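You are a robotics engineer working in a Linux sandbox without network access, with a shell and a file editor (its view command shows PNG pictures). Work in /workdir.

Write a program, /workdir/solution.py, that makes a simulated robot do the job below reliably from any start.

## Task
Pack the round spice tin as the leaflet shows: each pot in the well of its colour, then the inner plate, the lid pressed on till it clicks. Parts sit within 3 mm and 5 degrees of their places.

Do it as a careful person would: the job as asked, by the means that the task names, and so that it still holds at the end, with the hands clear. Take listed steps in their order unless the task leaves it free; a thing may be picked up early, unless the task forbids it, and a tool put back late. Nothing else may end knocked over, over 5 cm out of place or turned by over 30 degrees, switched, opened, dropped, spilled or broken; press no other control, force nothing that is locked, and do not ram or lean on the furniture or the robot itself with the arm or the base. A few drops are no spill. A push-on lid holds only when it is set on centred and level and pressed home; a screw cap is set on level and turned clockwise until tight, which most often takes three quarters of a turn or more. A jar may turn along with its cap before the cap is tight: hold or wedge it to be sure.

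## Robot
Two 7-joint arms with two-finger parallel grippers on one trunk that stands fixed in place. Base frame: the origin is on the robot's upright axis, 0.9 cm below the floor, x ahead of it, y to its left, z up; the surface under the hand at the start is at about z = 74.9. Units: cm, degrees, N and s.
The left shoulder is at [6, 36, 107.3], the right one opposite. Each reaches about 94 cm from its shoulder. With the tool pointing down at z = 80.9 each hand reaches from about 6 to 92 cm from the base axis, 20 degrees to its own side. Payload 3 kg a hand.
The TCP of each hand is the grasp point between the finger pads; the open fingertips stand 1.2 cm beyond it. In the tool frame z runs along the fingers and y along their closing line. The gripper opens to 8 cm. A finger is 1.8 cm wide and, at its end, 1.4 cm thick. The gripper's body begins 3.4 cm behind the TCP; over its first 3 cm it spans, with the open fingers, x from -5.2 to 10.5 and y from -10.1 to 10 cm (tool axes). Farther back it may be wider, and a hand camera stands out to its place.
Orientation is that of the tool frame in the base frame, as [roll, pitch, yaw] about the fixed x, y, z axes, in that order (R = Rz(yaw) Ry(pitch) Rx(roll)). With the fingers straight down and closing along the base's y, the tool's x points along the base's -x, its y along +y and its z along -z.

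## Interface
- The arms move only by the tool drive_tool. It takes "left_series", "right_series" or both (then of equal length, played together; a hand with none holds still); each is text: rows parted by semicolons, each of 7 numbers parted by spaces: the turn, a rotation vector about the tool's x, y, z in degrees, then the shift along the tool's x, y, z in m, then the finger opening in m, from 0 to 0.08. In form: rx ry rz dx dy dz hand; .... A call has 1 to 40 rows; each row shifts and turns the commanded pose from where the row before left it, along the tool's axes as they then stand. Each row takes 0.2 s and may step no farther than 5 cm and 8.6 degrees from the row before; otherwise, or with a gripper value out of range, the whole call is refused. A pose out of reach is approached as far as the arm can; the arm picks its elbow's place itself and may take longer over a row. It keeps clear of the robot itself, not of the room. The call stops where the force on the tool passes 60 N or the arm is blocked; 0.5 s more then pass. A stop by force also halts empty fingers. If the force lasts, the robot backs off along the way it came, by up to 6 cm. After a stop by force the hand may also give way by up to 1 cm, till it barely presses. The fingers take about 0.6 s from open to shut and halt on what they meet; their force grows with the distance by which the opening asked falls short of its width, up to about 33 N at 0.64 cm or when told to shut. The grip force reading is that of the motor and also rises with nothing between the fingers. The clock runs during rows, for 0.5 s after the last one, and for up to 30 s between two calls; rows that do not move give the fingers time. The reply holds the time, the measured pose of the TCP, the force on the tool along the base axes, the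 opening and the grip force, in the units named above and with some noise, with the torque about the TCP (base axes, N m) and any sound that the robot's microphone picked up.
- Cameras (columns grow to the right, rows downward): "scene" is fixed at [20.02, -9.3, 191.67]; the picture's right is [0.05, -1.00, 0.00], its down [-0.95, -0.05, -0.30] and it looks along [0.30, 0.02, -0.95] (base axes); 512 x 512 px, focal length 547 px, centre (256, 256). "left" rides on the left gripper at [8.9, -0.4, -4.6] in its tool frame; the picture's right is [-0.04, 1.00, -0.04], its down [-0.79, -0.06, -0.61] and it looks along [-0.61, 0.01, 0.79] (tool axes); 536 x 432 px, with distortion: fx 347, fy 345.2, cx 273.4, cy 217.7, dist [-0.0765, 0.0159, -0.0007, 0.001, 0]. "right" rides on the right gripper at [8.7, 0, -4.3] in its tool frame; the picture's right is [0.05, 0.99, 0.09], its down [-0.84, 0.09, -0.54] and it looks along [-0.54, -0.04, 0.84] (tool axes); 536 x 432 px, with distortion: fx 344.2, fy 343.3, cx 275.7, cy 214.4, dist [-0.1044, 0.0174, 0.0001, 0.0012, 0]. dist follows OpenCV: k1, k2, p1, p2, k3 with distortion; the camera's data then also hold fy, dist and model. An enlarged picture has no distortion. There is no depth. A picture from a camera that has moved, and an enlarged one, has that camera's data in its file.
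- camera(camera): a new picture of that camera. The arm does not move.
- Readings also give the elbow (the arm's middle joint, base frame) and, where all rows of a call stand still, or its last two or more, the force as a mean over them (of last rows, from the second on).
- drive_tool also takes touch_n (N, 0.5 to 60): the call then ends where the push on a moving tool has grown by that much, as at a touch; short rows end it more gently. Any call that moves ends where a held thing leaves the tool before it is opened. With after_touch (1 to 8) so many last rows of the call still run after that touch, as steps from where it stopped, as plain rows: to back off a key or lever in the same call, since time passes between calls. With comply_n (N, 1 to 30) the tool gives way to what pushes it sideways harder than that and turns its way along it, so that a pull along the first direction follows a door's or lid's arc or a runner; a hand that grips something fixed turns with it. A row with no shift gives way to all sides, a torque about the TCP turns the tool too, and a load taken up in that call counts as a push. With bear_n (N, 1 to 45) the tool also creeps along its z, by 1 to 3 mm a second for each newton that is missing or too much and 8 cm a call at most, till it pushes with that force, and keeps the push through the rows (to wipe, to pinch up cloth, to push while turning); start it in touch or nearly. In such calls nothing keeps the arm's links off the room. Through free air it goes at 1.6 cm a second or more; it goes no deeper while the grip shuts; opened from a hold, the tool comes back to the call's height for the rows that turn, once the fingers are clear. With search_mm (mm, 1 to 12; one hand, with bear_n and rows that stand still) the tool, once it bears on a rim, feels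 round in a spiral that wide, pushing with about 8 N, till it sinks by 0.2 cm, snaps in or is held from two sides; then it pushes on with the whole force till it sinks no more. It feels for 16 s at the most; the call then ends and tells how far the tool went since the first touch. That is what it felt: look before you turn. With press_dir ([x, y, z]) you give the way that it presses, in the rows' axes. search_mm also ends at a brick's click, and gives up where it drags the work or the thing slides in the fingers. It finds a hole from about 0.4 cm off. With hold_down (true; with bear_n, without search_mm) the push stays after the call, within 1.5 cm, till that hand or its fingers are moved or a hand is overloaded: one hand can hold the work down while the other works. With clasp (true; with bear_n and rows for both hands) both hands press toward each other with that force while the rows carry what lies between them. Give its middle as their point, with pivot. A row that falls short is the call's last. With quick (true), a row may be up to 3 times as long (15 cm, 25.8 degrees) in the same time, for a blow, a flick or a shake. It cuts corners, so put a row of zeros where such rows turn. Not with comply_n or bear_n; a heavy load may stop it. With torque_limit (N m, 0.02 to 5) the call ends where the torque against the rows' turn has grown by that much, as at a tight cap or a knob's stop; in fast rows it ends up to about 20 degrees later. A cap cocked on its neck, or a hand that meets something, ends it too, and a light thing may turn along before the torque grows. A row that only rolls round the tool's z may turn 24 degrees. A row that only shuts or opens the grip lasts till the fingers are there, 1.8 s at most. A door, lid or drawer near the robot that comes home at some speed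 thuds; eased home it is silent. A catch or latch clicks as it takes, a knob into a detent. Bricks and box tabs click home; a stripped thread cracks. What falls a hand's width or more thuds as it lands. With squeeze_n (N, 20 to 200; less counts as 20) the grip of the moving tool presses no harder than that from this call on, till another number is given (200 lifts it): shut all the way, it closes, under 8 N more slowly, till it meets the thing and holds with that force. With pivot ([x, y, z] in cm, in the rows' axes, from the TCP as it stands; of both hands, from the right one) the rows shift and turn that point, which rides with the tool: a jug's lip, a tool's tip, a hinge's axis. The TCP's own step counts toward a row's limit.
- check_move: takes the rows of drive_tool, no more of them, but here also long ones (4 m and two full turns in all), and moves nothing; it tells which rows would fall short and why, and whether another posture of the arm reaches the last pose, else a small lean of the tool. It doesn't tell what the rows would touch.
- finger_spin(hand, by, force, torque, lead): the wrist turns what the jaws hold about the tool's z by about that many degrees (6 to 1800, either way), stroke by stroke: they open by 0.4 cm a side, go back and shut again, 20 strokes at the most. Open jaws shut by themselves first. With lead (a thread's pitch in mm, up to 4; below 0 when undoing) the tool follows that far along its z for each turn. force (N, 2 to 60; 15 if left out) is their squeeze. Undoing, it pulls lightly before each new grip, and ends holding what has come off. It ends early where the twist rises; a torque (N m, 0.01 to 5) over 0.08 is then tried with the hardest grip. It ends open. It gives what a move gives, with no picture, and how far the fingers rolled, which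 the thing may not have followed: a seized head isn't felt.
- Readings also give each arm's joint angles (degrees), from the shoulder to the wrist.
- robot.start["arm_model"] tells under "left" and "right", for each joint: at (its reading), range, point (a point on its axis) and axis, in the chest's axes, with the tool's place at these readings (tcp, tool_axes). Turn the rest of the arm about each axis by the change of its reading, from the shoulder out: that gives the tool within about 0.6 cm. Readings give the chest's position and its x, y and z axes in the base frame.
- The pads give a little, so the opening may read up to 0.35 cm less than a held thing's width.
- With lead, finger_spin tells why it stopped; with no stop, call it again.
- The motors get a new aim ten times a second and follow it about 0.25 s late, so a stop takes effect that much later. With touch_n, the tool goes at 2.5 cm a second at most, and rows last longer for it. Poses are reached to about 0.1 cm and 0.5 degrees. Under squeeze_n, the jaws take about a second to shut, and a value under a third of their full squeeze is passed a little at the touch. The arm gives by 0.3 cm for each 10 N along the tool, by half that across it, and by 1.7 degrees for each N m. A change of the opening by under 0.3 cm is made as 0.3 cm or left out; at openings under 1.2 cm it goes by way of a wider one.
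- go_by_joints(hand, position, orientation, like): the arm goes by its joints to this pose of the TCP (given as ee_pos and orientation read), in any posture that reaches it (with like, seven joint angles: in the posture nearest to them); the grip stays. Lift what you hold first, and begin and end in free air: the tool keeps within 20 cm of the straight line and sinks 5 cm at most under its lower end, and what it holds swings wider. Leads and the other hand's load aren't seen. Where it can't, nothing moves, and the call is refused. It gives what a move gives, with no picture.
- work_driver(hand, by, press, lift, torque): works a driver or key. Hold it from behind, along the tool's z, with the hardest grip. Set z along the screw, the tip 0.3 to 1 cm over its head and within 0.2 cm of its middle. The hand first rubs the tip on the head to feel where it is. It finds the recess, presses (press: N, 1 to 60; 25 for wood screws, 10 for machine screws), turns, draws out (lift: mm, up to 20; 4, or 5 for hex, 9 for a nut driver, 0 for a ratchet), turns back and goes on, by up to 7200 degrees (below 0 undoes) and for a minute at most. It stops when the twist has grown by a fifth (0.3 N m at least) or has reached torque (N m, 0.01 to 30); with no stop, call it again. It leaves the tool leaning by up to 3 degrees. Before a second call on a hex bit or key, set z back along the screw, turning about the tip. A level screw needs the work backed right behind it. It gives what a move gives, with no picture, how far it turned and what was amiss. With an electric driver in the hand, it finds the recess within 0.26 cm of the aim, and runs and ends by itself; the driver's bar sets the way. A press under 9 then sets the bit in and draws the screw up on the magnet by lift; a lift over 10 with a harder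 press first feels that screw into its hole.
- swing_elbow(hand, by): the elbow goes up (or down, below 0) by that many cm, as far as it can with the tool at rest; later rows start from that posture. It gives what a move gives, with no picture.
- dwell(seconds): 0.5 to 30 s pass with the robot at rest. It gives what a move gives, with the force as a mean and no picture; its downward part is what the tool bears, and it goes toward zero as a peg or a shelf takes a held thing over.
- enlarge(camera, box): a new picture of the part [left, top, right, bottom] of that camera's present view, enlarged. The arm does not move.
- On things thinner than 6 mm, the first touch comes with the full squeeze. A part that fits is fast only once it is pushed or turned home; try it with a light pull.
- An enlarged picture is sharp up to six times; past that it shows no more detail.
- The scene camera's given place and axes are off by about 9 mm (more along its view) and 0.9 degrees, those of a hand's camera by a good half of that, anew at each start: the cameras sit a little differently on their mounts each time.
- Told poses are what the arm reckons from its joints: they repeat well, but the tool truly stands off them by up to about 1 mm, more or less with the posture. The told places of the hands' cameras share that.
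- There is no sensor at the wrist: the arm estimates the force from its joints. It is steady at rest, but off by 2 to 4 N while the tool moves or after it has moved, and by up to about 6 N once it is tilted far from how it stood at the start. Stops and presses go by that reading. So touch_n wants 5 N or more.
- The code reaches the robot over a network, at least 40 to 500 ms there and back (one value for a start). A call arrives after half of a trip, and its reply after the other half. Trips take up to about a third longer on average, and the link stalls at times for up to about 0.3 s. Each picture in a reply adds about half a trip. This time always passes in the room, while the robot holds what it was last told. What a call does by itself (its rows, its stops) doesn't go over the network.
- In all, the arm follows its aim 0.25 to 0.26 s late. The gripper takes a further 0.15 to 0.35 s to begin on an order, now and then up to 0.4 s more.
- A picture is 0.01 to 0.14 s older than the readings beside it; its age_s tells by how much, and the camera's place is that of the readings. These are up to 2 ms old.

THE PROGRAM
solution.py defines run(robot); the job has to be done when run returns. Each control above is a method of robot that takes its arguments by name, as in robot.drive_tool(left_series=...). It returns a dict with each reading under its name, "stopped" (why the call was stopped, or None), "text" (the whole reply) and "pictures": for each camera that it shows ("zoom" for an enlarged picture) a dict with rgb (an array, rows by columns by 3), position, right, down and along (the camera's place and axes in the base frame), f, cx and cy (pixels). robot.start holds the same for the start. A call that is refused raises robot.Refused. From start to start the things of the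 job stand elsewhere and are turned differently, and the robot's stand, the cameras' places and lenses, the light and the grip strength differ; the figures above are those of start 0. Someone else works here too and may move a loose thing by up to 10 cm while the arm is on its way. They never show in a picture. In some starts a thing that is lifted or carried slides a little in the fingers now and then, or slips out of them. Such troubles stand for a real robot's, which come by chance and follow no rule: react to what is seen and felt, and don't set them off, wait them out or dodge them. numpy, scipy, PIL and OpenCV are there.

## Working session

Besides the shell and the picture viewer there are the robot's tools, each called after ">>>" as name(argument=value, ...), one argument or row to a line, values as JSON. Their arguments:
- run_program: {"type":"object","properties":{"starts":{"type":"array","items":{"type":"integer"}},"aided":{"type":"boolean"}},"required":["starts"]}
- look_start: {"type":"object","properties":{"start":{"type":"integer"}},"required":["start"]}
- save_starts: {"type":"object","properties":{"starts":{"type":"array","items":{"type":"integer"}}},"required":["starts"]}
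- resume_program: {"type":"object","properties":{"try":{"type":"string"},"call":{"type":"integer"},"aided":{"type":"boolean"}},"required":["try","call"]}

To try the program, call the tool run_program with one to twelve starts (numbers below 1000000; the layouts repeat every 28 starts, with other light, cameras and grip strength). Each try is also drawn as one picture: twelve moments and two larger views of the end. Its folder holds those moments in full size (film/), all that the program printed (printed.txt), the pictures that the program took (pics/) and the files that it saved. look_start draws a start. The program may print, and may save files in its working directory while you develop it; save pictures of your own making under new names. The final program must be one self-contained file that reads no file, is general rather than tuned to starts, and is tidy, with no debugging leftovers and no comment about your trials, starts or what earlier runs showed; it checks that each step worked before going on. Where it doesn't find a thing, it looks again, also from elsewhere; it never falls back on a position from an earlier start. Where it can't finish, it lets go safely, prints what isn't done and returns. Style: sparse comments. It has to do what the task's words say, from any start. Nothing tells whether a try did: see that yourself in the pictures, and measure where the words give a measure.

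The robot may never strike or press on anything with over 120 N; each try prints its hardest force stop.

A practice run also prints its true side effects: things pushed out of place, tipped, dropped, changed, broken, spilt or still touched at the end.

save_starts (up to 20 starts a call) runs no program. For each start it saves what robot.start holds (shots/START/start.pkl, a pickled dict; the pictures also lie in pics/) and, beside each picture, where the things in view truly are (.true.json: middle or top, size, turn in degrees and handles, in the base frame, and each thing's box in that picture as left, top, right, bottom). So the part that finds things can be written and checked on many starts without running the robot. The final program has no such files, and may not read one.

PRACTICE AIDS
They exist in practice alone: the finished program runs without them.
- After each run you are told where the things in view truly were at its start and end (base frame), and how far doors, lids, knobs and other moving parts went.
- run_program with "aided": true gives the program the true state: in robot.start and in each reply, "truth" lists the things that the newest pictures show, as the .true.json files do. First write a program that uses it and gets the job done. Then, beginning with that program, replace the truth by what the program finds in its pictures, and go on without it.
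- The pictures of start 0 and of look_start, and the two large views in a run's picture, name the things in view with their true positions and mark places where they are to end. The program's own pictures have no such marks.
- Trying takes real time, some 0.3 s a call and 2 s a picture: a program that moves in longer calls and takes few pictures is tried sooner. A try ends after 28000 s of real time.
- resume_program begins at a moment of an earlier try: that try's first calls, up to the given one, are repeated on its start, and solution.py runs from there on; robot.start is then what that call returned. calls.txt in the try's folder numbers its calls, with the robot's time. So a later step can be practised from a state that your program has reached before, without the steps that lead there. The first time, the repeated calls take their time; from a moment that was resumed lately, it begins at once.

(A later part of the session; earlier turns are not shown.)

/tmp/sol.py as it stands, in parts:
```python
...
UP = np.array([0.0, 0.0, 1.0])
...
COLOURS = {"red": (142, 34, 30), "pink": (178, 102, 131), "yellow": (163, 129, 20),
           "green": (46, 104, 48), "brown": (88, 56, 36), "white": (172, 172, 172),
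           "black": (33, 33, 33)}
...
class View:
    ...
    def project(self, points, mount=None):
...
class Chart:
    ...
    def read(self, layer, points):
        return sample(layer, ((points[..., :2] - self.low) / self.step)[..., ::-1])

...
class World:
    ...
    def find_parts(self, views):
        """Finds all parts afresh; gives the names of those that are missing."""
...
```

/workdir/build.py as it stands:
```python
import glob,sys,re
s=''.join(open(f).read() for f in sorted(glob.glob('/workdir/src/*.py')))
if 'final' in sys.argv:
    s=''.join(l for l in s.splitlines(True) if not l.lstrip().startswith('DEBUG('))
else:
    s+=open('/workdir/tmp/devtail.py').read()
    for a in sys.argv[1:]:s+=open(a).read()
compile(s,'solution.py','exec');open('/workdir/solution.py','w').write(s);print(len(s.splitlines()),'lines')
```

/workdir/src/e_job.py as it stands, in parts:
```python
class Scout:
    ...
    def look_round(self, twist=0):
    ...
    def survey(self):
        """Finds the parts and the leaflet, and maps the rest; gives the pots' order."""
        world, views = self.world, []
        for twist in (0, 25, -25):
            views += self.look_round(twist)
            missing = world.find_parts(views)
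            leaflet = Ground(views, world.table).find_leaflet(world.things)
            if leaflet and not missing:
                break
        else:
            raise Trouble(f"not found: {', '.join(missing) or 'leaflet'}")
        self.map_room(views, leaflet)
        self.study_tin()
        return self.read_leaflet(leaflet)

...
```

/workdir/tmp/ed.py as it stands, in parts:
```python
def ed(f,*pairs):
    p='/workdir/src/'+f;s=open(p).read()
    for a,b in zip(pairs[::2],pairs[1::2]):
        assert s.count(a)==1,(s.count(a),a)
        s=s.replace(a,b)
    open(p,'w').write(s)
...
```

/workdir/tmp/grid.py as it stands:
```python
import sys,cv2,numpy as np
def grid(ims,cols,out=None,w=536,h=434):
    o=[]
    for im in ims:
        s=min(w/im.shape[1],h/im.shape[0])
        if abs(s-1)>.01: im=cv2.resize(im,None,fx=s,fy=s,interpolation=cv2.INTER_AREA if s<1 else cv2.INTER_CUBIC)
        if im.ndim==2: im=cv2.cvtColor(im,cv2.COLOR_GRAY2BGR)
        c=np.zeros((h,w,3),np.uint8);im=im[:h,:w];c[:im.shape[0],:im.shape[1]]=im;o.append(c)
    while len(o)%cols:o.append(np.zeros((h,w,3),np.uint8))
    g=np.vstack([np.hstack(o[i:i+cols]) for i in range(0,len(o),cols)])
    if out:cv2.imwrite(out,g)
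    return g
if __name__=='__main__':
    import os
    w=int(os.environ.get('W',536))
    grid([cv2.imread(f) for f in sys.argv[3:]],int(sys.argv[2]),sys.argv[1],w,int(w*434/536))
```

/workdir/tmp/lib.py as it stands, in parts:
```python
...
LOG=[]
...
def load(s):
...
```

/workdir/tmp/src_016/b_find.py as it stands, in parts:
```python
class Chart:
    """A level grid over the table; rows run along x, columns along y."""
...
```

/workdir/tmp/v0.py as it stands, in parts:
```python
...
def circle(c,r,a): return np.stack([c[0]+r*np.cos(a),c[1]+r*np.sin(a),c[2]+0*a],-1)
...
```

```bash
cd /workdir; tail -c +28700 src/e_job.py; cat src/c_world.py; cat tmp/mkw.py; cat tmp/layouts.txt | tr '\n' ' '; ls tmp/w_*.pkl | wc -l; free -m; ps aux | grep python | head
```

```text
ros(3))
        else:
            world.lost.add(name)

    def free_hands(self):
        """Puts down what is still held and brings the hands up."""
        for arm in self.arms:
            if arm.holding:
                with contextlib.suppress(Trouble):
                    self.lift_out(arm)
                    self.set_down(arm)
            if arm.holding:
                with contextlib.suppress(Trouble):
                    arm.feel(arm.pose.shifted((self.world.table - 0.5 - arm.held.bottom) * UP), 0.25)
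            if arm.load:
                self.world.parts[arm.load.name] = arm.held
                arm.load = None
            if arm.jaws == 0:
                arm.set_jaws(min(arm.reading("opening") + 1.5, 8.0))
            if arm.pose.pos[2] < self.world.table + 16:
                top = arm.chain.drawn_in(Pose(at_height(arm.pose.pos, self.world.table + 16), arm.pose.axes))
                arm.drive(spaced([arm.pose, top], 2.0))

    def withdraw(self):
        self.free_hands()
        for arm in sorted(self.arms, key=lambda arm: -arm.pose.pos[2]):
            self.planner.park(arm)


def title(name):
    return f"{name} pot" if name in COLOURS else name


def run(robot):
    job = Job(robot)
    for step in (job.pack, job.withdraw):
        try:
            step()
        except (Trouble, robot.Refused) as trouble:
            print(f"Stopped: {trouble}.")
    undone = [title(name) for name in (*COLOURS, "plate", "lid") if name not in job.world.packed]
    print(f"Not packed: {', '.join(undone)}." if undone else "The tin is packed and its lid has clicked.")


class World:
    """What is known about the table and the things on it."""

    def __init__(self):
        self.cameras = {name: Camera() for name in SIDES}
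        self.table, self.scale = 74.0, 1.0
        self.parts, self.wells, self.sightings = {}, {}, []
        self.room, self.packed, self.lost = None, set(), set()

    @property
    def things(self):
        return list(self.parts.values())

    def locate_discs(self, seen):
        """Rough places of the large parts and rough mounts, from (view, part) pairs."""
        self.scale = np.median([part.scale for _, part in seen])
        seen = [(view, part) for view, part in seen if abs(part.scale / self.scale - 1) < 0.06]
        sightings = []
        for name in {part.name for _, part in seen}:
            group = [(view, part) for view, part in seen if part.name == name]
            places = np.array([part.pos for _, part in group])
            close = norm(places[:, None] - places) < 3.5
            members = close[close.sum(1).argmax()]
            part = self.parts[name] = group[0][1].moved(places[members].mean(0))
            out = around(8)
            local = part.shape.radius * out + part.shape.top * UP
            for view, apparent in itertools.compress(group, members):
                points = apparent.place(local)
                sightings.append((view, part, local, view.project(points), view.normals(points, np.cross(UP, out))))
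        self.table, self.scale = adjust(sightings, self.table, self.scale, 0.25, 25)

    def calibrate(self, views, parts, reaches, wells=True, keep=False):
        """Improves all estimates with the edges of these parts in these views."""
        for reach in reaches:
            fresh = []
            for view, part in itertools.product(views, parts):
                apparent = match(view, part, reach, self.things, wells=wells)[0] if reach else part
                *found, sought = trace(view, apparent, 2.5 if reach else 1.5, self.things, wells)
                if len(found[0]) > max(25, 0.55 * sought):
                    fresh.append((view, part, *found))
            self.table, self.scale = adjust(self.sightings + fresh, self.table, self.scale, 0.08 + reach / 8)
        for part in self.things:
            part.scale = self.scale
            if abs(part.pos[2] - self.table) < 0.4:
                part.pos[2] = self.table
        if keep:
            self.sightings += fresh

    def balance_colours(self, views):
        lid = self.parts["lid"]
        for camera in self.cameras.values():
            greys = [face_colour(view, lid.place(LID.top * UP), lid.radius) for view in views if view.camera is camera]
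            greys = [grey.mean() / grey for grey in greys if grey is not None]
            if greys:
                camera.gain = np.clip(camera.gain * np.median(greys, axis=0), 0.8, 1.25)

    def find_parts(self, views):
        """Finds all parts afresh; gives the names of those that are missing."""
        self.parts, self.sightings = {}, []
        for view in views:
            view.mask_fingers(1.0)
        seen = [(view, part) for view in views for part in find_discs(view, self.table)]
        if seen:
            self.locate_discs(seen)
        if len(self.parts) == 3:
            for view in views:
                view.mask_fingers()
            self.calibrate(views, self.things, (1.0, 0.5), wells=False)
            self.balance_colours(views)
            self.parts["tin"] = turn_of_wells(views, self.parts["tin"])
            self.calibrate(views, self.things, (0.4,))
            self.parts.update(find_pots(views, self.table, self.scale, self.things, Chart(0.25)))
            self.calibrate(views, self.things, (0, 0), keep=True)
        return [title(name) for name in ("tin", "plate", "lid", *COLOURS) if name not in self.parts]

    def others(self, name):
        return [part for part in self.things if part.name != name]

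    def seat(self, name):
        """The part as it is to sit in the tin."""
        part = self.parts[name]
        return part.moved(self.parts["tin"].place(WELLS[self.wells.get(name, 0)] + part.shape.seat * UP), np.zeros(3))

    def is_seated(self, part):
        off = part.pos - self.seat(part.name).pos
        aside, tilt = (0.6, 5) if part.shape == POT else (0.9, 2.5)
        return norm(off[:2]) < aside and abs(off[2]) < 0.4 and part.tilt < tilt

    def shows_seated(self, view, name):
        found = match(view, self.seat(name), 0.9)[0] if name == "lid" else self.seat(name)
        found, share = refine([view], found, [0.1, 0.1, 0, 0, 0, 0], self.things, reaches=(5, 2.5))
        found, share = refine([view], found, [0.05, 0.05, 0.05, 0.005, 0.005, 0], self.things, reaches=(2.5, 1.5))
        DEBUG(" placed", name, share, found.pos - self.seat(name).pos, found.tilt, ERR(found))
        return share > (0.45 if name in COLOURS else 0.6) and self.is_seated(found)

    def track(self, view, name, slack):
        """Updates the part's place from a close view."""
        guess, score = match(view, self.parts[name], slack, self.things)
        found, share = refine([view], guess, [0.5, 0.5, 0, 0, 0, 0], self.things)
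        DEBUG(" see", name, score, share, found.pos - self.parts[name].pos, ERR(found))
        if score + share < 0.8:
            raise Trouble("it isn't where it was")
        self.parts[name] = found

    def pack(self, name):
        self.packed.add(name)
        self.parts[name] = self.seat(name)

    def track_tin(self, view, slack, held=None):
        """Updates the place of the tin and of what is in it; False if the view doesn't show it near there."""
        tin = self.parts["tin"]
        others = [held, *self.others(held.name)] if held else self.things
        guess, score = match(view, tin, slack, others, wells=slack < 2)
        if norm(guess.pos - tin.pos) > 0.8:
            others = [held] if held else []
            guess = turn_of_wells([view], guess, others)
        found, share = refine([view], guess, [0.5, 0.5, 0, 0, 0, 0.03], others)
        DEBUG(" tin", score, share, found.pos - tin.pos, ERR(found))
        if score < 0.55 or share < 0.35:
            return False
        self.parts["tin"] = found
        self.parts.update({name: self.seat(name) for name in self.packed})
        return True
# world after the survey of a recorded run, with the current code -> job (kinematic only)
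from lib import *
class Still:
    class Refused(Exception):pass
    def __init__(s,st):s.start=st
    def camera(s,camera):return {}
def getjob(s,fresh=False):
    st,rec=pickle.load(open(f'/workdir/runs/{s}/rec.pkl','rb'));job=Job(Still(st));f=f'/workdir/tmp/w_{s}.pkl'
    if fresh or not os.path.exists(f):
        T,V,W=load(s);W.find_parts(V[:12]);lf=Ground(V[:12],W.table).find_leaflet(W.things)
        n=int([l for l in open(f'/workdir/runs/{s}/log.txt') if l[4:8]=='tin '][0].split()[0]);V=[v for v in V if v.call<=n]
        W.room=Room(Ground([v for v in V if v.eye[2]>W.table+38],W.table),W.things,lf);W.wells=name_wells(V,W.parts['tin']);W.leaflet=lf
        pickle.dump((W,T),open(f,'wb'))
    W,T=pickle.load(open(f,'rb'));job.world=job.planner.world=job.scout.world=W
    for a in job.arms:
        r=job.planner.rests[a];q=a.chain.follow(np.radians([0,-28,0,116,0,92,0]),Pose(np.tile(r.pos,(1,5,1)),np.tile(r.axes,(1,5,1,1))))[0][0,-1]
        a.readings.update({a.name+'_ee_pos':r.pos,a.name+'_orientation':Rotation.from_matrix(r.axes).as_euler('xyz',True),a.name+'_joint angles':np.degrees(q)})
    return job,W,T
018_start56 018_start57 018_start58 010_start3 015_start32 015_start33 012_start6 010_start7 010_start8 012_start9 012_start10 013_start11 012_start12 013_start13 017_start42 017_start43 017_start44 018_start73 017_start46 017_start47 017_start48 018_start49 017_start50 018_start79 018_start52 018_start53 018_start54 018_start55 23
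               total        used        free      shared  buff/cache   available
Mem:            3983         353        2765          13        1107        3630
Swap:              0           0           0
agent    10009  0.0  0.0   4320  2668 ?        S    21:16   0:00 grep python
```

```bash
cd /workdir; python3 build.py; cd tmp; (time timeout 550 python3 mc.py 0) 2>&1 | tail -40
```

```text
2018 lines
multiprocessing.pool.RemoteTraceback: 
"""
Traceback (most recent call last):
  File "/workdir/tmp/mc.py", line 8, in one
    home=W.parts[name]
         ~~~~~~~^^^^^^
KeyError: 'red'
"""

The above exception was the direct cause of the following exception:

Traceback (most recent call last):
  File "/workdir/tmp/mc.py", line 22, in <module>
    R=sum(Pool(2).map(one,open('layouts.txt').read().split(),1),[]);pickle.dump(R,open('mc.pkl','wb'))
          ~~~~~~~~~~~^^^^^^^^^^^^^^^^^^^^^^^^^^^^^^^^^^^^^^^^^^
KeyError: 'red'

real	3m17.884s
user	6m3.129s
sys	0m4.483s
```

```bash
cd /workdir/tmp; cat > q1.py <<'E'
from mkw import *
for s in open('layouts.txt').read().split():
    f=f'w_{s}.pkl'
    if os.path.exists(f):
        W,T=pickle.load(open(f,'rb'));print(s,len(W.parts),[n for n in COLOURS if n not in W.parts],os.path.getsize(f)//1000000,time.ctime(os.path.getmtime(f)) if 0 else '')
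    else:print(s,'none')
E
timeout 500 python3 q1.py; cat lib.py
```

```text
018_start56 10 [] 89 
018_start57 10 [] 89 
018_start58 9 ['red'] 89 
010_start3 10 [] 89 
015_start32 10 [] 89 
015_start33 10 [] 89 
012_start6 10 [] 89 
010_start7 10 [] 89 
010_start8 10 [] 89 
012_start9 10 [] 89 
012_start10 10 [] 89 
013_start11 10 [] 89 
012_start12 10 [] 89 
013_start13 10 [] 89 
017_start42 10 [] 89 
017_start43 10 [] 89 
017_start44 10 [] 89 
018_start73 10 [] 89 
017_start46 10 [] 89 
017_start47 10 [] 89 
017_start48 10 [] 89 
018_start49 10 [] 89 
017_start50 10 [] 89 
018_start79 10 [] 89 
018_start52 10 [] 89 
018_start53 10 [] 89 
018_start54 10 [] 89 
018_start55 10 [] 89 
import sys,glob,pickle,time,os
os.environ['OMP_NUM_THREADS']='1';os.environ['OPENBLAS_NUM_THREADS']='1'
sys.path[:0]=['/workdir/tmp']
from grid import grid
LOG=[]
def DEBUG(*a):LOG.append(a)
def ERR(p):return None
def HEARD(r):return None
for f in sorted(glob.glob('/workdir/src/*.py')):exec(compile(open(f).read(),f,'exec'))
np.set_printoptions(precision=2,suppress=True,linewidth=170)
NAMES={'red':'chilli pot','pink':'rock salt pot','yellow':'turmeric pot','green':'fennel pot','brown':'ajwain pot','white':'salt pot','black':'mustard pot','tin':'round spice tin','lid':'spice tin lid','plate':'brass inner plate'}
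def mk(pic,W,h,r):
    v=View(pic,W.cameras[h],(np.array(r[h+'_ee_pos']),Rotation.from_euler('xyz',r[h+'_orientation'],degrees=True).as_matrix(),r[h+'_opening']));v.hand=h;return v
def load(s):
    "truth at the start, views (the first 12 are the look round), world"
    W=World();V=[]
    if s.startswith('005'):
        D=pickle.load(open(f'/workdir/runs/{s}/survey.pkl','rb'))
        return D['T'],[mk(d['pic'],W,d['hand'],d['read']) for d in D['V'] if d['tag']=='survey'],W
    st,rec=pickle.load(open(f'/workdir/runs/{s}/rec.pkl','rb'));acc=dict(st);T={}
    for k,(n,kw,r) in enumerate(rec):
        acc={**acc,**r}
        for t in r.get('truth') or []:T.setdefault(t['name'],t)
        if n=='camera':v=mk(r['pictures'][kw['camera']],W,kw['camera'],acc);v.call=k+1;v.truth={t['name']:t for t in r.get('truth') or []};V.append(v)
    return T,V[2:],W
RUNS=[a for a in sys.argv[1:] if 'start' in a]
```

```bash
cd /workdir/tmp; grep -n -m3 -E "^ *[0-9]+ +(tin|order)" ../runs/018_start58/log.txt | head; grep -c camera ../runs/018_start58/calls.txt; head -70 ../runs/018_start58/calls.txt | cut -c1-80 | awk '{print $1,$2,$3,$4,$5}' | grep -c camera; cat ../src/b_find.py
```

```text
90: 75  tin 0.91 0.91 [-0.03 0.04 -0.00]
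91: 75 tin 6 73.71 1.01
95: 77 order ['green', 'black', 'red', 'white', 'pink', 'yellow', 'brown'] True
80
32


class Chart:
    """A level grid over the table; rows run along x, columns along y."""

    def __init__(self, step, low=(15.0, -90.0), high=(120.0, 90.0)):
        self.step, self.low = step, np.array(low, float)
        self.xy = lattice(np.arange(low[0], high[0], step), np.arange(low[1], high[1], step))

    def level(self, z):
        return np.dstack([self.xy, np.full(self.xy.shape[:2], z)])

    def read(self, layer, points):
        return sample(layer, ((points[..., :2] - self.low) / self.step)[..., ::-1])

    def peaks(self, layer, floor, gap, count):
        size = 2 * int(gap / self.step) + 1
        rows, cols = np.nonzero((layer == ndimage.maximum_filter(layer, size)) & (layer > floor))
        best = np.argsort(-layer[rows, cols])[:count]
        return list(zip(rows[best], cols[best]))

    def circles(self, view, z, radii):
        """For each radius, how well a level circle at height z round each cell lies on edges."""
        pixels = view.project(self.level(z))
        blur = self.step / view.pixel_size(at_height(view.eye, z)) / 2.5
        seen = cv2.erode(sample(view.clear, pixels), np.ones((3, 3))) > 250
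        field = edge_field(sample(cv2.GaussianBlur(view.rgb, (0, 0), blur), pixels), 0.7) * seen[..., None]
        scores = []
        for radius in np.asarray(radii) / self.step:
            offsets = lattice(*[span(radius + 2, 1)] * 2)
            angle = 2 * np.arctan2(offsets[..., 0], offsets[..., 1])
            ring = np.maximum(0, 1 - abs(norm(offsets) - radius))
            ring /= ring.sum()
            total = cv2.filter2D(field[..., 0], -1, ring * np.cos(angle), borderType=cv2.BORDER_CONSTANT)
            total += cv2.filter2D(field[..., 1], -1, ring * np.sin(angle), borderType=cv2.BORDER_CONSTANT)
            scores.append(total)
        return np.array(scores), seen


def tone(rgb):
    """Two colour ratios and the brightness, as logarithms."""
    log = np.log(np.asarray(rgb, np.float32) + 12)
    return np.stack([log[..., 0] - log[..., 1], log[..., 2] - log[..., 1], log.max(-1)], -1)


def shade(rgb):
    """A colour's hue and saturation, with its brightness counting for little."""
    rgb = np.asarray(rgb, np.float32) + 4
    top = rgb.max(-1, keepdims=True)
    return np.concatenate([rgb / top, 0.3 * np.log(top)], -1)


def colour_gaps(rgb):
    """How far a colour lies from each of COLOURS."""
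    return norm(shade(rgb)[..., None, :] - shade(list(COLOURS.values())))


def colour_name(rgb):
    return list(COLOURS)[colour_gaps(rgb).argmin()]


def face_colour(view, middle, radius, others=()):
    points = middle + radius * np.concatenate([share * around(16) for share in (0.55, 0.7, 0.85)])
    seen = view.shows(points, others)
    return np.median(view.colours(points[seen]), axis=0) if seen.mean() > 0.3 else None


def name_disc(view, middle, radius):
    """Tells the tin, the plate and the lid apart by what lies inside a large circle."""
    points = middle + radius * np.concatenate([share * around(40) for share in np.arange(0.25, 0.9, 0.1)])
    seen = view.shows(points)
    if seen.mean() < 0.5:
        return None
    red, blue, light = tone(view.colours(points[seen])).T
    if np.mean((blue < -0.55) & (red > 0) & (red < 0.75)) > 0.85:
        return "plate"
    if np.mean(np.hypot(red - np.median(red), blue - np.median(blue)) < 0.1) > 0.85:
        knob = middle + lattice(span(2, 0.25), span(2, 0.25), [1.0]).reshape(-1, 3)
        dark = np.mean(tone(view.colours(knob))[:, 2] < np.median(light) - 0.5)
        return "lid" if dark > 0.1 and np.hypot(np.median(red), np.median(blue)) < 0.3 else None
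    hues = [red > 0.8, (red < -0.4) & (blue < -0.3), (blue < -0.8) & (red < 0.6), (red > 0.3) & (blue > 0.1)]
    return "tin" if sum(hue.mean() > 0.015 for hue in hues) >= 2 else None


def find_discs(view, table):
    """The tin, plate and lid as they appear in one view."""
    chart, radii, found = Chart(0.4), np.arange(8.2, 11.5, 0.25), {}
    for z, shapes in ((TIN.top, {"tin": TIN}), (LID.top, {"plate": PLATE, "lid": LID})):
        scores, _ = chart.circles(view, table + z, radii)
        for cell in chart.peaks(scores.max(0), 0.42, 6, 5):
            radius = radii[scores[:, cell[0], cell[1]].argmax()]
            name = name_disc(view, at_height(chart.xy[cell], table + z), radius)
            if name in shapes and name not in found:
                found[name] = Part(name, shapes[name], at_height(chart.xy[cell], table),
                                   radius / shapes[name].radius)
    return list(found.values())


def judge_pot(views, pot, others):
    """The score of the pot's outline and its colour in each view that shows enough of it."""
    scores, colours = [], []
    others = [p for p in others if p.name != pot.name]
    for view in views:
        if not view.shows(pot.place(POT.top * UP)):
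            continue
        local, tangents, share = pot.outline(view, others)
        colour = face_colour(view, pot.place(POT.top * UP), pot.radius, others)
        if share > 0.55 and colour is not None:
            points = pot.place(local)
            scores.append(view.agreement(points, view.normals(points, tangents)).mean())
            colours.append(colour)
    return np.array(scores), np.array(colours)


def find_pots(views, table, scale, others, chart):
    """The best upright pot of each colour that stands on the table within the chart."""
    total, count = 0, 0
    for view in views:
        scores, seen = chart.circles(view, table + 3.3 * scale, [POT.radius * scale])
        total, count = total + scores[0] * seen, count + seen
    best = {}
    for cell in chart.peaks(total / np.maximum(count, 1), 0.25, 2, 40):
        pot = Part("pot", POT, at_height(chart.xy[cell], table), scale)
        if any(norm((pot.pos - p.pos)[:2]) < p.radius + pot.radius - 1 for p in others):
            continue
        showing = [view for view in views if view.shows(pot.place(POT.top * UP))]
        pot, share = refine(showing, pot, [1, 1, 0, 0, 0, 0], others, reaches=(4, 1.5))
        scores, colours = judge_pot(showing, pot, others)
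        if len(scores) < min(2, len(views)):
            continue
        good = scores >= np.median(scores)
        gaps = np.quantile(colour_gaps(colours[good]), 0.3, axis=0)
        pot.name = list(COLOURS)[gaps.argmin()]
        merit = scores[good].mean() + share - 1.5 * gaps.min()
        DEBUG(pot, scores[good].mean(), share, gaps.min(), merit, np.median(colours[good], axis=0))
        if merit > best.get(pot.name, (0.95,))[0]:
            best[pot.name] = merit, pot
    return {name: pot for name, (_, pot) in best.items()}


def adjust(sightings, table, scale, tolerance, rounds=8):
    """Fits the cameras' mounts, the table's height, the scale and the parts' places together.

    A sighting is (view, part, local points, pixels, normals); the parts stand on the table.
    """
    cameras = list({id(s[0].camera): s[0].camera for s in sightings}.values())
    parts = list({id(s[1]): s[1] for s in sightings}.values())
    spread = np.array([0.5] * 3 + [0.008] * 3)
    split = 2 + 6 * len(cameras)

    def misfit(values, view, part, local, pixels, normals):
        points = [values[8], values[9], values[0]] + values[1] * local @ turn(values[10] * UP).T
        gaps = ((view.project(points, values[2:8] * spread) - pixels) * normals).sum(1)
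        return gaps * view.pixel_size(part.pos) / tolerance

    x = np.concatenate([[table, scale]] + [c.mount / spread for c in cameras]
                       + [[*p.pos[:2], p.spin[2]] for p in parts])
    pull, damping = np.zeros(len(x)), np.full(len(x), 0.01)
    pull[2:split], damping[split + 2::3] = 1, 1e5
    for _ in range(rounds):
        normal, slope = np.diag(pull + damping), pull * x
        for sighting in sightings:
            used = np.r_[0, 1, 2 + 6 * cameras.index(sighting[0].camera) + np.arange(6),
                         split + 3 * parts.index(sighting[1]) + np.arange(3)]
            gaps = misfit(x[used], *sighting)
            rates = np.array([misfit(x[used] + nudge, *sighting) - gaps for nudge in 1e-4 * np.eye(11)]) / 1e-4
            weighted = rates / (1 + gaps ** 2)
            normal[np.ix_(used, used)] += weighted @ rates.T
            slope[used] += weighted @ gaps
        x -= np.linalg.solve(normal, slope)
    for camera, mount in zip(cameras, x[2:split].reshape(-1, 6)):
        camera.mount = mount * spread
    for part, (px, py, yaw) in zip(parts, x[split:].reshape(-1, 3)):
        part.pos, part.spin, part.scale = np.array([px, py, x[0]]), yaw * UP, x[1]
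    return x[0], x[1]


def turn_of_wells(views, tin, others=()):
    """The tin, turned by up to 30 degrees so that its wells lie on those in the pictures."""
    def score(trial):
        total = 0.0
        for view in views:
            local, tangents, _ = trial.outline(view, others)
            points = trial.place(local)
            total += view.agreement(points, view.normals(points, tangents @ turn(trial.spin).T), 1.6).sum()
        return total

    return max((tin.moved(tin.pos, tin.spin + a * UP) for a in np.radians(span(30, 2))), key=score)


def name_wells(views, tin, others=()):
    """The well's number for each colour."""
    found = []
    for middle in WELLS:
        colours = [face_colour(view, tin.place(middle + WELL_TOP * UP), 2.6 * tin.scale, [tin, *others])
                   for view in views]
        colours = [c for c in colours if c is not None]
        if not colours:
            raise Trouble("a well can't be seen")
        found.append(np.mean(colours, axis=0))
    costs = colour_gaps(np.array(found) * np.mean(list(COLOURS.values())) / np.mean(found))
    numbers, colours = linear_sum_assignment(costs)
    DEBUG(costs[numbers, colours])
    if costs[numbers, colours].max() > 0.45:
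        raise Trouble("the wells' colours are unclear")
    return {list(COLOURS)[c]: int(n) for n, c in zip(numbers, colours)}
```

```bash
cd /workdir/tmp; head -80 ../runs/018_start58/log.txt | grep -v -E "drive|route" | cut -c1-170 | head -40
```

```text
 16   posture left [0.70 -28.30 1.60 116.10 0.70 92.40 2.10]
 29   posture right [0.90 -28.50 1.50 116.40 0.70 92.00 2.20]
 42   posture left [-0.80 -28.50 2.70 116.20 1.30 92.30 1.60]
 54  look [108.33 -26.03 81.67] inf
 54  look [108.33 -26.03 81.67] inf
 54  look [36.70 -48.57 81.67] 2.59
 56  look [36.70 -48.57 81.67] 1.29
 58  look [43.12 -82.69 81.67] inf
 58  look [43.12 -82.69 81.67] inf
 58  look [29.33 -75.87 81.67] inf
 58  look [29.33 -75.87 81.67] 3.42
 60  look [62.77 -17.47 77.71] 2.36
 61   posture right [0.60 -28.40 1.50 116.20 0.80 92.30 2.20]
 63  look [62.77 -17.47 77.71] 1.13
 65  look [62.77 -17.47 77.71] 1.47
 67  look [62.77 -17.47 77.71] 1.50
```

```bash
cd /workdir/tmp; cat > q2.py <<'E'
from lib import *
T,V,W=load('018_start58')
for n in (12,24):
    LOG.clear();print(W.find_parts(V[:n]))
    for l in LOG:
        if isinstance(l[0],Part):print(l[0].name,l[0].pos,np.array(l[1:5]),l[5])
p=W.parts['red'].pos;ims=[]
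for v in V[:24]:
    q=v.project((p+2*UP)[None])[0]
    if 0<q[0]<536 and 0<q[1]<432:
        im=np.clip(v.rgb,0,255).astype(np.uint8).copy();cv2.circle(im,tuple(q.astype(int)),30,(0,255,0),1);cv2.putText(im,str(V.index(v)),(10,30),0,1,(0,255,0),2);ims.append(im)
import inspect;print(inspect.getsource(grid))
grid(ims[:9],3)
E
timeout 500 python3 q2.py
```

```text
['red pot']
pink [ 81.21 -37.07  73.7 ] [0.81 0.75 0.1  1.42] [210.33 129.91 169.84]
green [ 59.74 -65.57  73.7 ] [0.71 0.8  0.13 1.32] [ 78.44 153.65  72.8 ]
yellow [77.64  6.76 73.7 ] [0.85 0.74 0.08 1.47] [215.2  167.68  46.8 ]
white [ 78.08 -19.71  73.7 ] [0.86 0.81 0.07 1.56] [220.52 218.03 219.25]
brown [ 93.74 -39.26  73.7 ] [0.74 0.81 0.11 1.39] [114.07  73.15  56.21]
red [ 44.94 -61.04  73.67] [0.71 0.6  0.27 0.9 ] [203.34  83.55  95.66]
black [75.55 14.85 73.7 ] [0.73 0.91 0.08 1.53] [42.24 42.62 43.61]
brown [91.86  4.56 73.67] [0.43 0.38 0.16 0.57] [151.72 114.7   61.74]
white [92.23 -5.13 73.67] [0.3  0.36 0.02 0.62] [164.37 162.85 162.55]
white [ 92.15 -15.35  73.67] [0.38 0.35 0.04 0.67] [149.6  147.12 145.68]
white [106.61 -12.92  73.67] [0.32 0.54 0.24 0.5 ] [128.13 114.28 100.22]
white [ 88.94 -23.75  73.67] [0.26 0.31 0.07 0.46] [134.88 132.39 131.24]
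white [106.13 -24.42  73.67] [0.35 0.5  0.22 0.52] [126.62 121.85 100.8 ]
white [ 73.64 -82.64  73.67] [0.16 0.25 0.24 0.05] [77.02 75.95 74.25]
white [ 79.08 -83.09  73.67] [0.12 0.26 0.22 0.05] [83.31 82.95 78.06]
black [21.62  5.36 73.67] [0.29 0.17 0.18 0.19] [57.38 58.41 61.22]
white [ 65.25 -82.38  73.67] [0.13 0.19 0.21 0.  ] [87.46 86.21 81.11]
white [ 89.76 -14.12  73.67] [0.27 0.23 0.1  0.35] [116.53 114.65 113.93]
black [22.14 13.32 73.67] [0.24 0.22 0.13 0.26] [60.02 61.31 59.74]
black [118.28   4.8   73.67] [0.32 0.44 0.24 0.39] [75.52 76.28 71.64]
white [111.53 -14.53  73.67] [0.27 0.56 0.18 0.56] [145.91 128.43 126.2 ]
black [104.2   42.47  73.67] [ 0.16  0.11  0.55 -0.55] [40.4  53.53 74.14]
white [ 38.81 -45.09  73.67] [ 0.25  0.21  0.57 -0.4 ] [38.77 54.54 76.34]
black [114.63   5.79  73.67] [0.24 0.38 0.23 0.28] [70.99 72.86 67.15]
white [107.57  -0.53  73.67] [0.3  0.43 0.37 0.18] [77.35 81.04 52.43]
white [ 24.42 -61.83  73.67] [0.2  0.13 0.17 0.07] [117.07 126.12 144.99]
[]
yellow [77.63  6.77 73.67] [0.85 0.74 0.11 1.43] [217.55 169.85  47.31]
green [ 59.75 -65.57  73.67] [0.71 0.8  0.13 1.32] [ 81.21 158.44  75.22]
pink [ 81.21 -37.06  73.67] [0.82 0.74 0.1  1.42] [221.25 137.18 178.33]
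brown [ 93.72 -39.25  73.67] [0.73 0.79 0.1  1.37] [114.2   73.24  55.95]
white [ 78.08 -19.7   73.67] [0.86 0.79 0.07 1.54] [221.52 218.56 219.66]
red [ 44.95 -61.03  73.67] [0.71 0.61 0.21 1.  ] [206.17  80.13  92.35]
black [75.55 14.86 73.67] [0.73 0.91 0.07 1.54] [41.88 42.22 42.97]
brown [91.88  4.27 73.62] [0.44 0.38 0.16 0.58] [135.67 101.02  52.06]
white [ 41.26 -81.49  73.62] [0.25 0.23 0.17 0.22] [97.33 96.14 93.94]
white [ 88.96 -23.58  73.62] [0.26 0.34 0.07 0.49] [134.94 132.43 131.09]
white [ 92.09 -15.22  73.62] [0.34 0.33 0.03 0.63] [153.32 151.04 150.02]
white [91.97 -5.18 73.62] [0.29 0.37 0.02 0.62] [162.4  160.64 160.19]
white [ 79.12 -83.05  73.62] [0.12 0.25 0.18 0.1 ] [95.49 93.51 88.81]
white [ 35.96 -81.16  73.62] [0.28 0.26 0.04 0.47] [191.4  187.4  187.75]
white [ 89.9  -15.24  73.62] [0.24 0.33 0.03 0.52] [146.21 143.1  142.13]
white [ 64.17 -82.4   73.62] [0.14 0.21 0.22 0.02] [81.88 80.73 77.2 ]
white [ 69.72 -82.65  73.62] [0.15 0.23 0.19 0.09] [91.61 90.4  85.33]
white [113.3  -18.97  73.62] [0.13 0.38 0.09 0.38] [130.94 126.47 125.06]
white [ 38.94 -45.21  73.62] [ 0.23  0.21  0.58 -0.42] [39.29 55.4  77.66]
white [ 73.84 -82.66  73.62] [ 0.12  0.19  0.22 -0.01] [81.94 81.16 77.82]
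def grid(ims,cols,out=None,w=536,h=434):
    o=[]
    for im in ims:
        s=min(w/im.shape[1],h/im.shape[0])
        if abs(s-1)>.01: im=cv2.resize(im,None,fx=s,fy=s,interpolation=cv2.INTER_AREA if s<1 else cv2.INTER_CUBIC)
        if im.ndim==2: im=cv2.cvtColor(im,cv2.COLOR_GRAY2BGR)
        c=np.zeros((h,w,3),np.uint8);im=im[:h,:w];c[:im.shape[0],:im.shape[1]]=im;o.append(c)
    while len(o)%cols:o.append(np.zeros((h,w,3),np.uint8))
    g=np.vstack([np.hstack(o[i:i+cols]) for i in range(0,len(o),cols)])
    if out:cv2.imwrite(out,g)
    return g
```

```bash
cd /workdir/tmp; sed -i 's/^grid(ims\[:9\],3)/grid([i[...,::-1] for i in ims[:9]],3,"g.png")/; s/^import inspect.*//; s/for n in (12,24)/for n in (24,)/; s/if isinstance(l\[0\],Part):print/if 0:print/' q2.py; timeout 500 python3 q2.py
```

```text
[]
```

View /workdir/tmp/g.png

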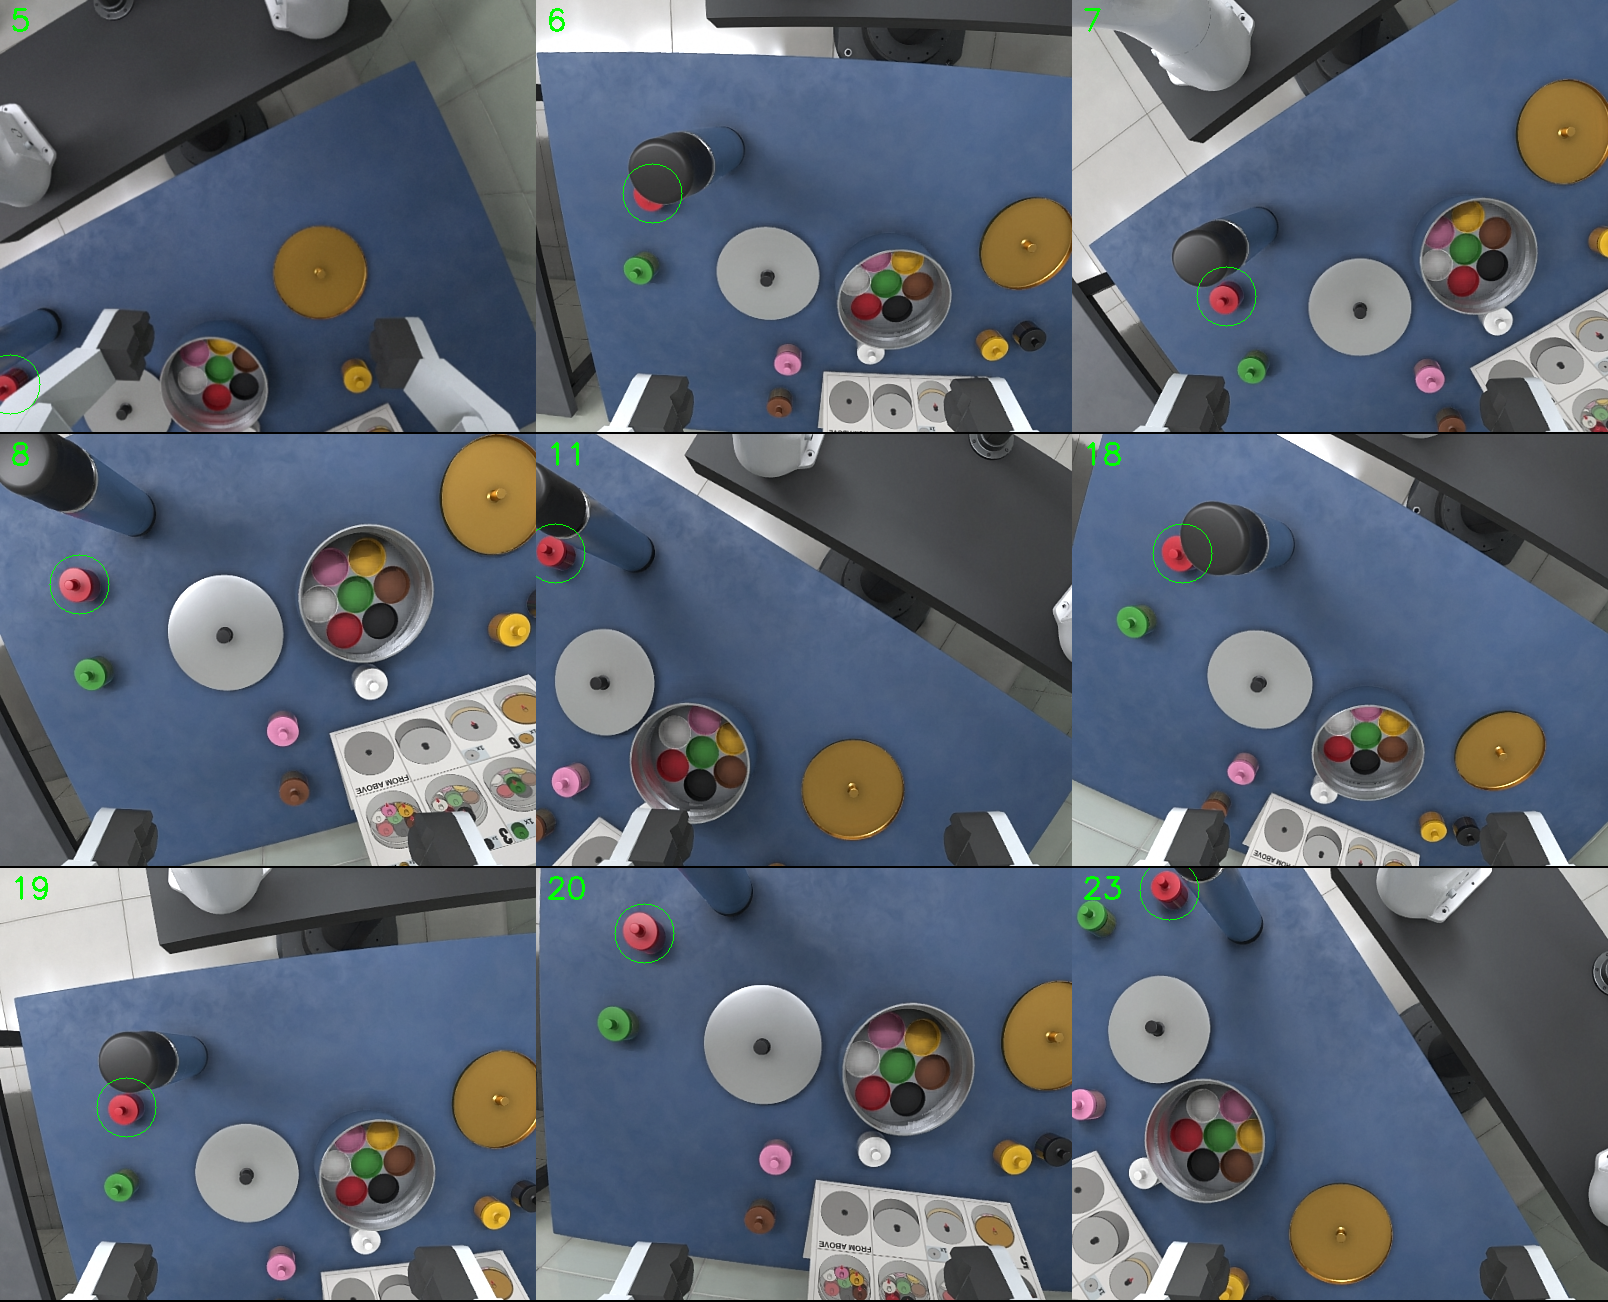

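```bash
cd /workdir/tmp; grep -n "find_pots\|find_parts" ../src/*.py *.py | grep -v "^src_\|final_016" | cut -c1-120 | head -30
python3 - <<'E'
from ed import *
ed('b_find.py','def find_pots(views, table, scale, others, chart):\n    """The best upright pot of each colour that stands on the table within the chart."""\n    total, count = 0, 0',
 'def find_pots(views, table, scale, others, least_merit):\n    """The best upright pot of each colour that stands on the table."""\n    chart, total, count = Chart(0.25), 0, 0',
 'best.get(pot.name, (0.95,))','best.get(pot.name, (least_merit,))',
 'if len(scores) < min(2, len(views)):','if len(scores) < 2:')
ed('c_world.py','def find_parts(self, views):','def find_parts(self, views, least_merit=0.95):','self.things, Chart(0.25)))','self.things, least_merit))')
ed('e_job.py','for twist in (0, 25, -25):\n            views += self.look_round(twist)\n            missing = world.find_parts(views)',
 'for twist, least_merit in ((0, 0.95), (25, 0.85), (-25, 0.7)):\n            views += self.look_round(twist)\n            missing = world.find_parts(views, least_merit)')
E
cat ed.py
sed -i 's/W.find_parts(V\[:12\]);lf/W.find_parts(V[:12]) and W.find_parts(V[:24]);lf/; s/pickle.dump((W,T),open(f,.wb.))/W.sightings=[];pickle.dump((W,T),open(f,"wb"))/' mkw.py; rm w_018_start58.pkl
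(time timeout 550 python3 mc.py 0) 2>&1 | tail -40
```

```text
../src/b_find.py:115:def find_pots(views, table, scale, others, chart):
../src/c_world.py:59:    def find_parts(self, views):
../src/c_world.py:74:            self.parts.update(find_pots(views, self.table, self.scale, self.things, Chart(0.25)))
../src/e_job.py:50:            missing = world.find_parts(views)
a6.py:3:W.find_parts(V[:12])
mkw.py:10:        T,V,W=load(s);W.find_parts(V[:12]);lf=Ground(V[:12],W.table).find_leaflet(W.things)
q2.py:4:    LOG.clear();print(W.find_parts(V[:n]))
res.py:4:_fp=World.find_parts;_gone=[]
res.py:10:World.find_parts=_f
t1.py:3:    T,V,W=load(s);t0=time.time();LOG.clear();miss=W.find_parts(V[:12])
v1.py:9:    W.find_parts(V[:12])
def ed(f,*pairs):
    p='/workdir/src/'+f;s=open(p).read()
    for a,b in zip(pairs[::2],pairs[1::2]):
        assert s.count(a)==1,(s.count(a),a)
        s=s.replace(a,b)
    open(p,'w').write(s)
def between(f,a,b,new):
    p='/workdir/src/'+f;s=open(p).read()
    assert s.count(a)==1,(s.count(a),a)
    i=s.index(a);j=s.index(b,i+1) if b else len(s)
    open(p,'w').write(s[:i]+new+s[j:])
unmoved, cost>20
start56 red 0 [ 52. -26.] far 46.9 cost 87 1 room 13.7 (0) parts 7.0 snag 1.9
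start56 pink 0 [ 54. -18.] far 50.8 cost 220 1 room 12.0 (6) parts 6.6 snag 0.2
start56 green 0 [84. 35.] far 78.0 cost 76 0 room 5.6 (1) parts 7.0 snag 2.6
start56 brown 0 [86. 27.] far 80.4 cost 26 0 room 4.4 (1) parts 6.8 snag 2.2
start56 plate 0 [46. 24.] far 41.9 cost 21 1 room 8.1 (7) parts 7.0 snag 75.6
start58 brown 0 [ 94. -39.] far 87.8 cost 69 0 room 1.1 (0) parts 5.6 snag 2.0
start6 brown 0 [81. 33.] far 75.3 cost 177 0 room -0.2 (16) parts 5.5 snag 76.9
start12 green 0 [ 89. -63.] far 87.1 cost 78 0 room 0.5 (0) parts 5.3 snag 73.7
start55 brown 0 [85. 44.] far 79.8 cost 122 0 room -0.1 (20) parts 6.1 snag 73.9
start55 white 0 [93. 20.] far 88.1 cost 25 0 room 2.4 (18) parts 5.4 snag 76.4
moved 0 none 0 of which far 0

real	2m36.714s
user	4m56.330s
sys	0m3.234s
```

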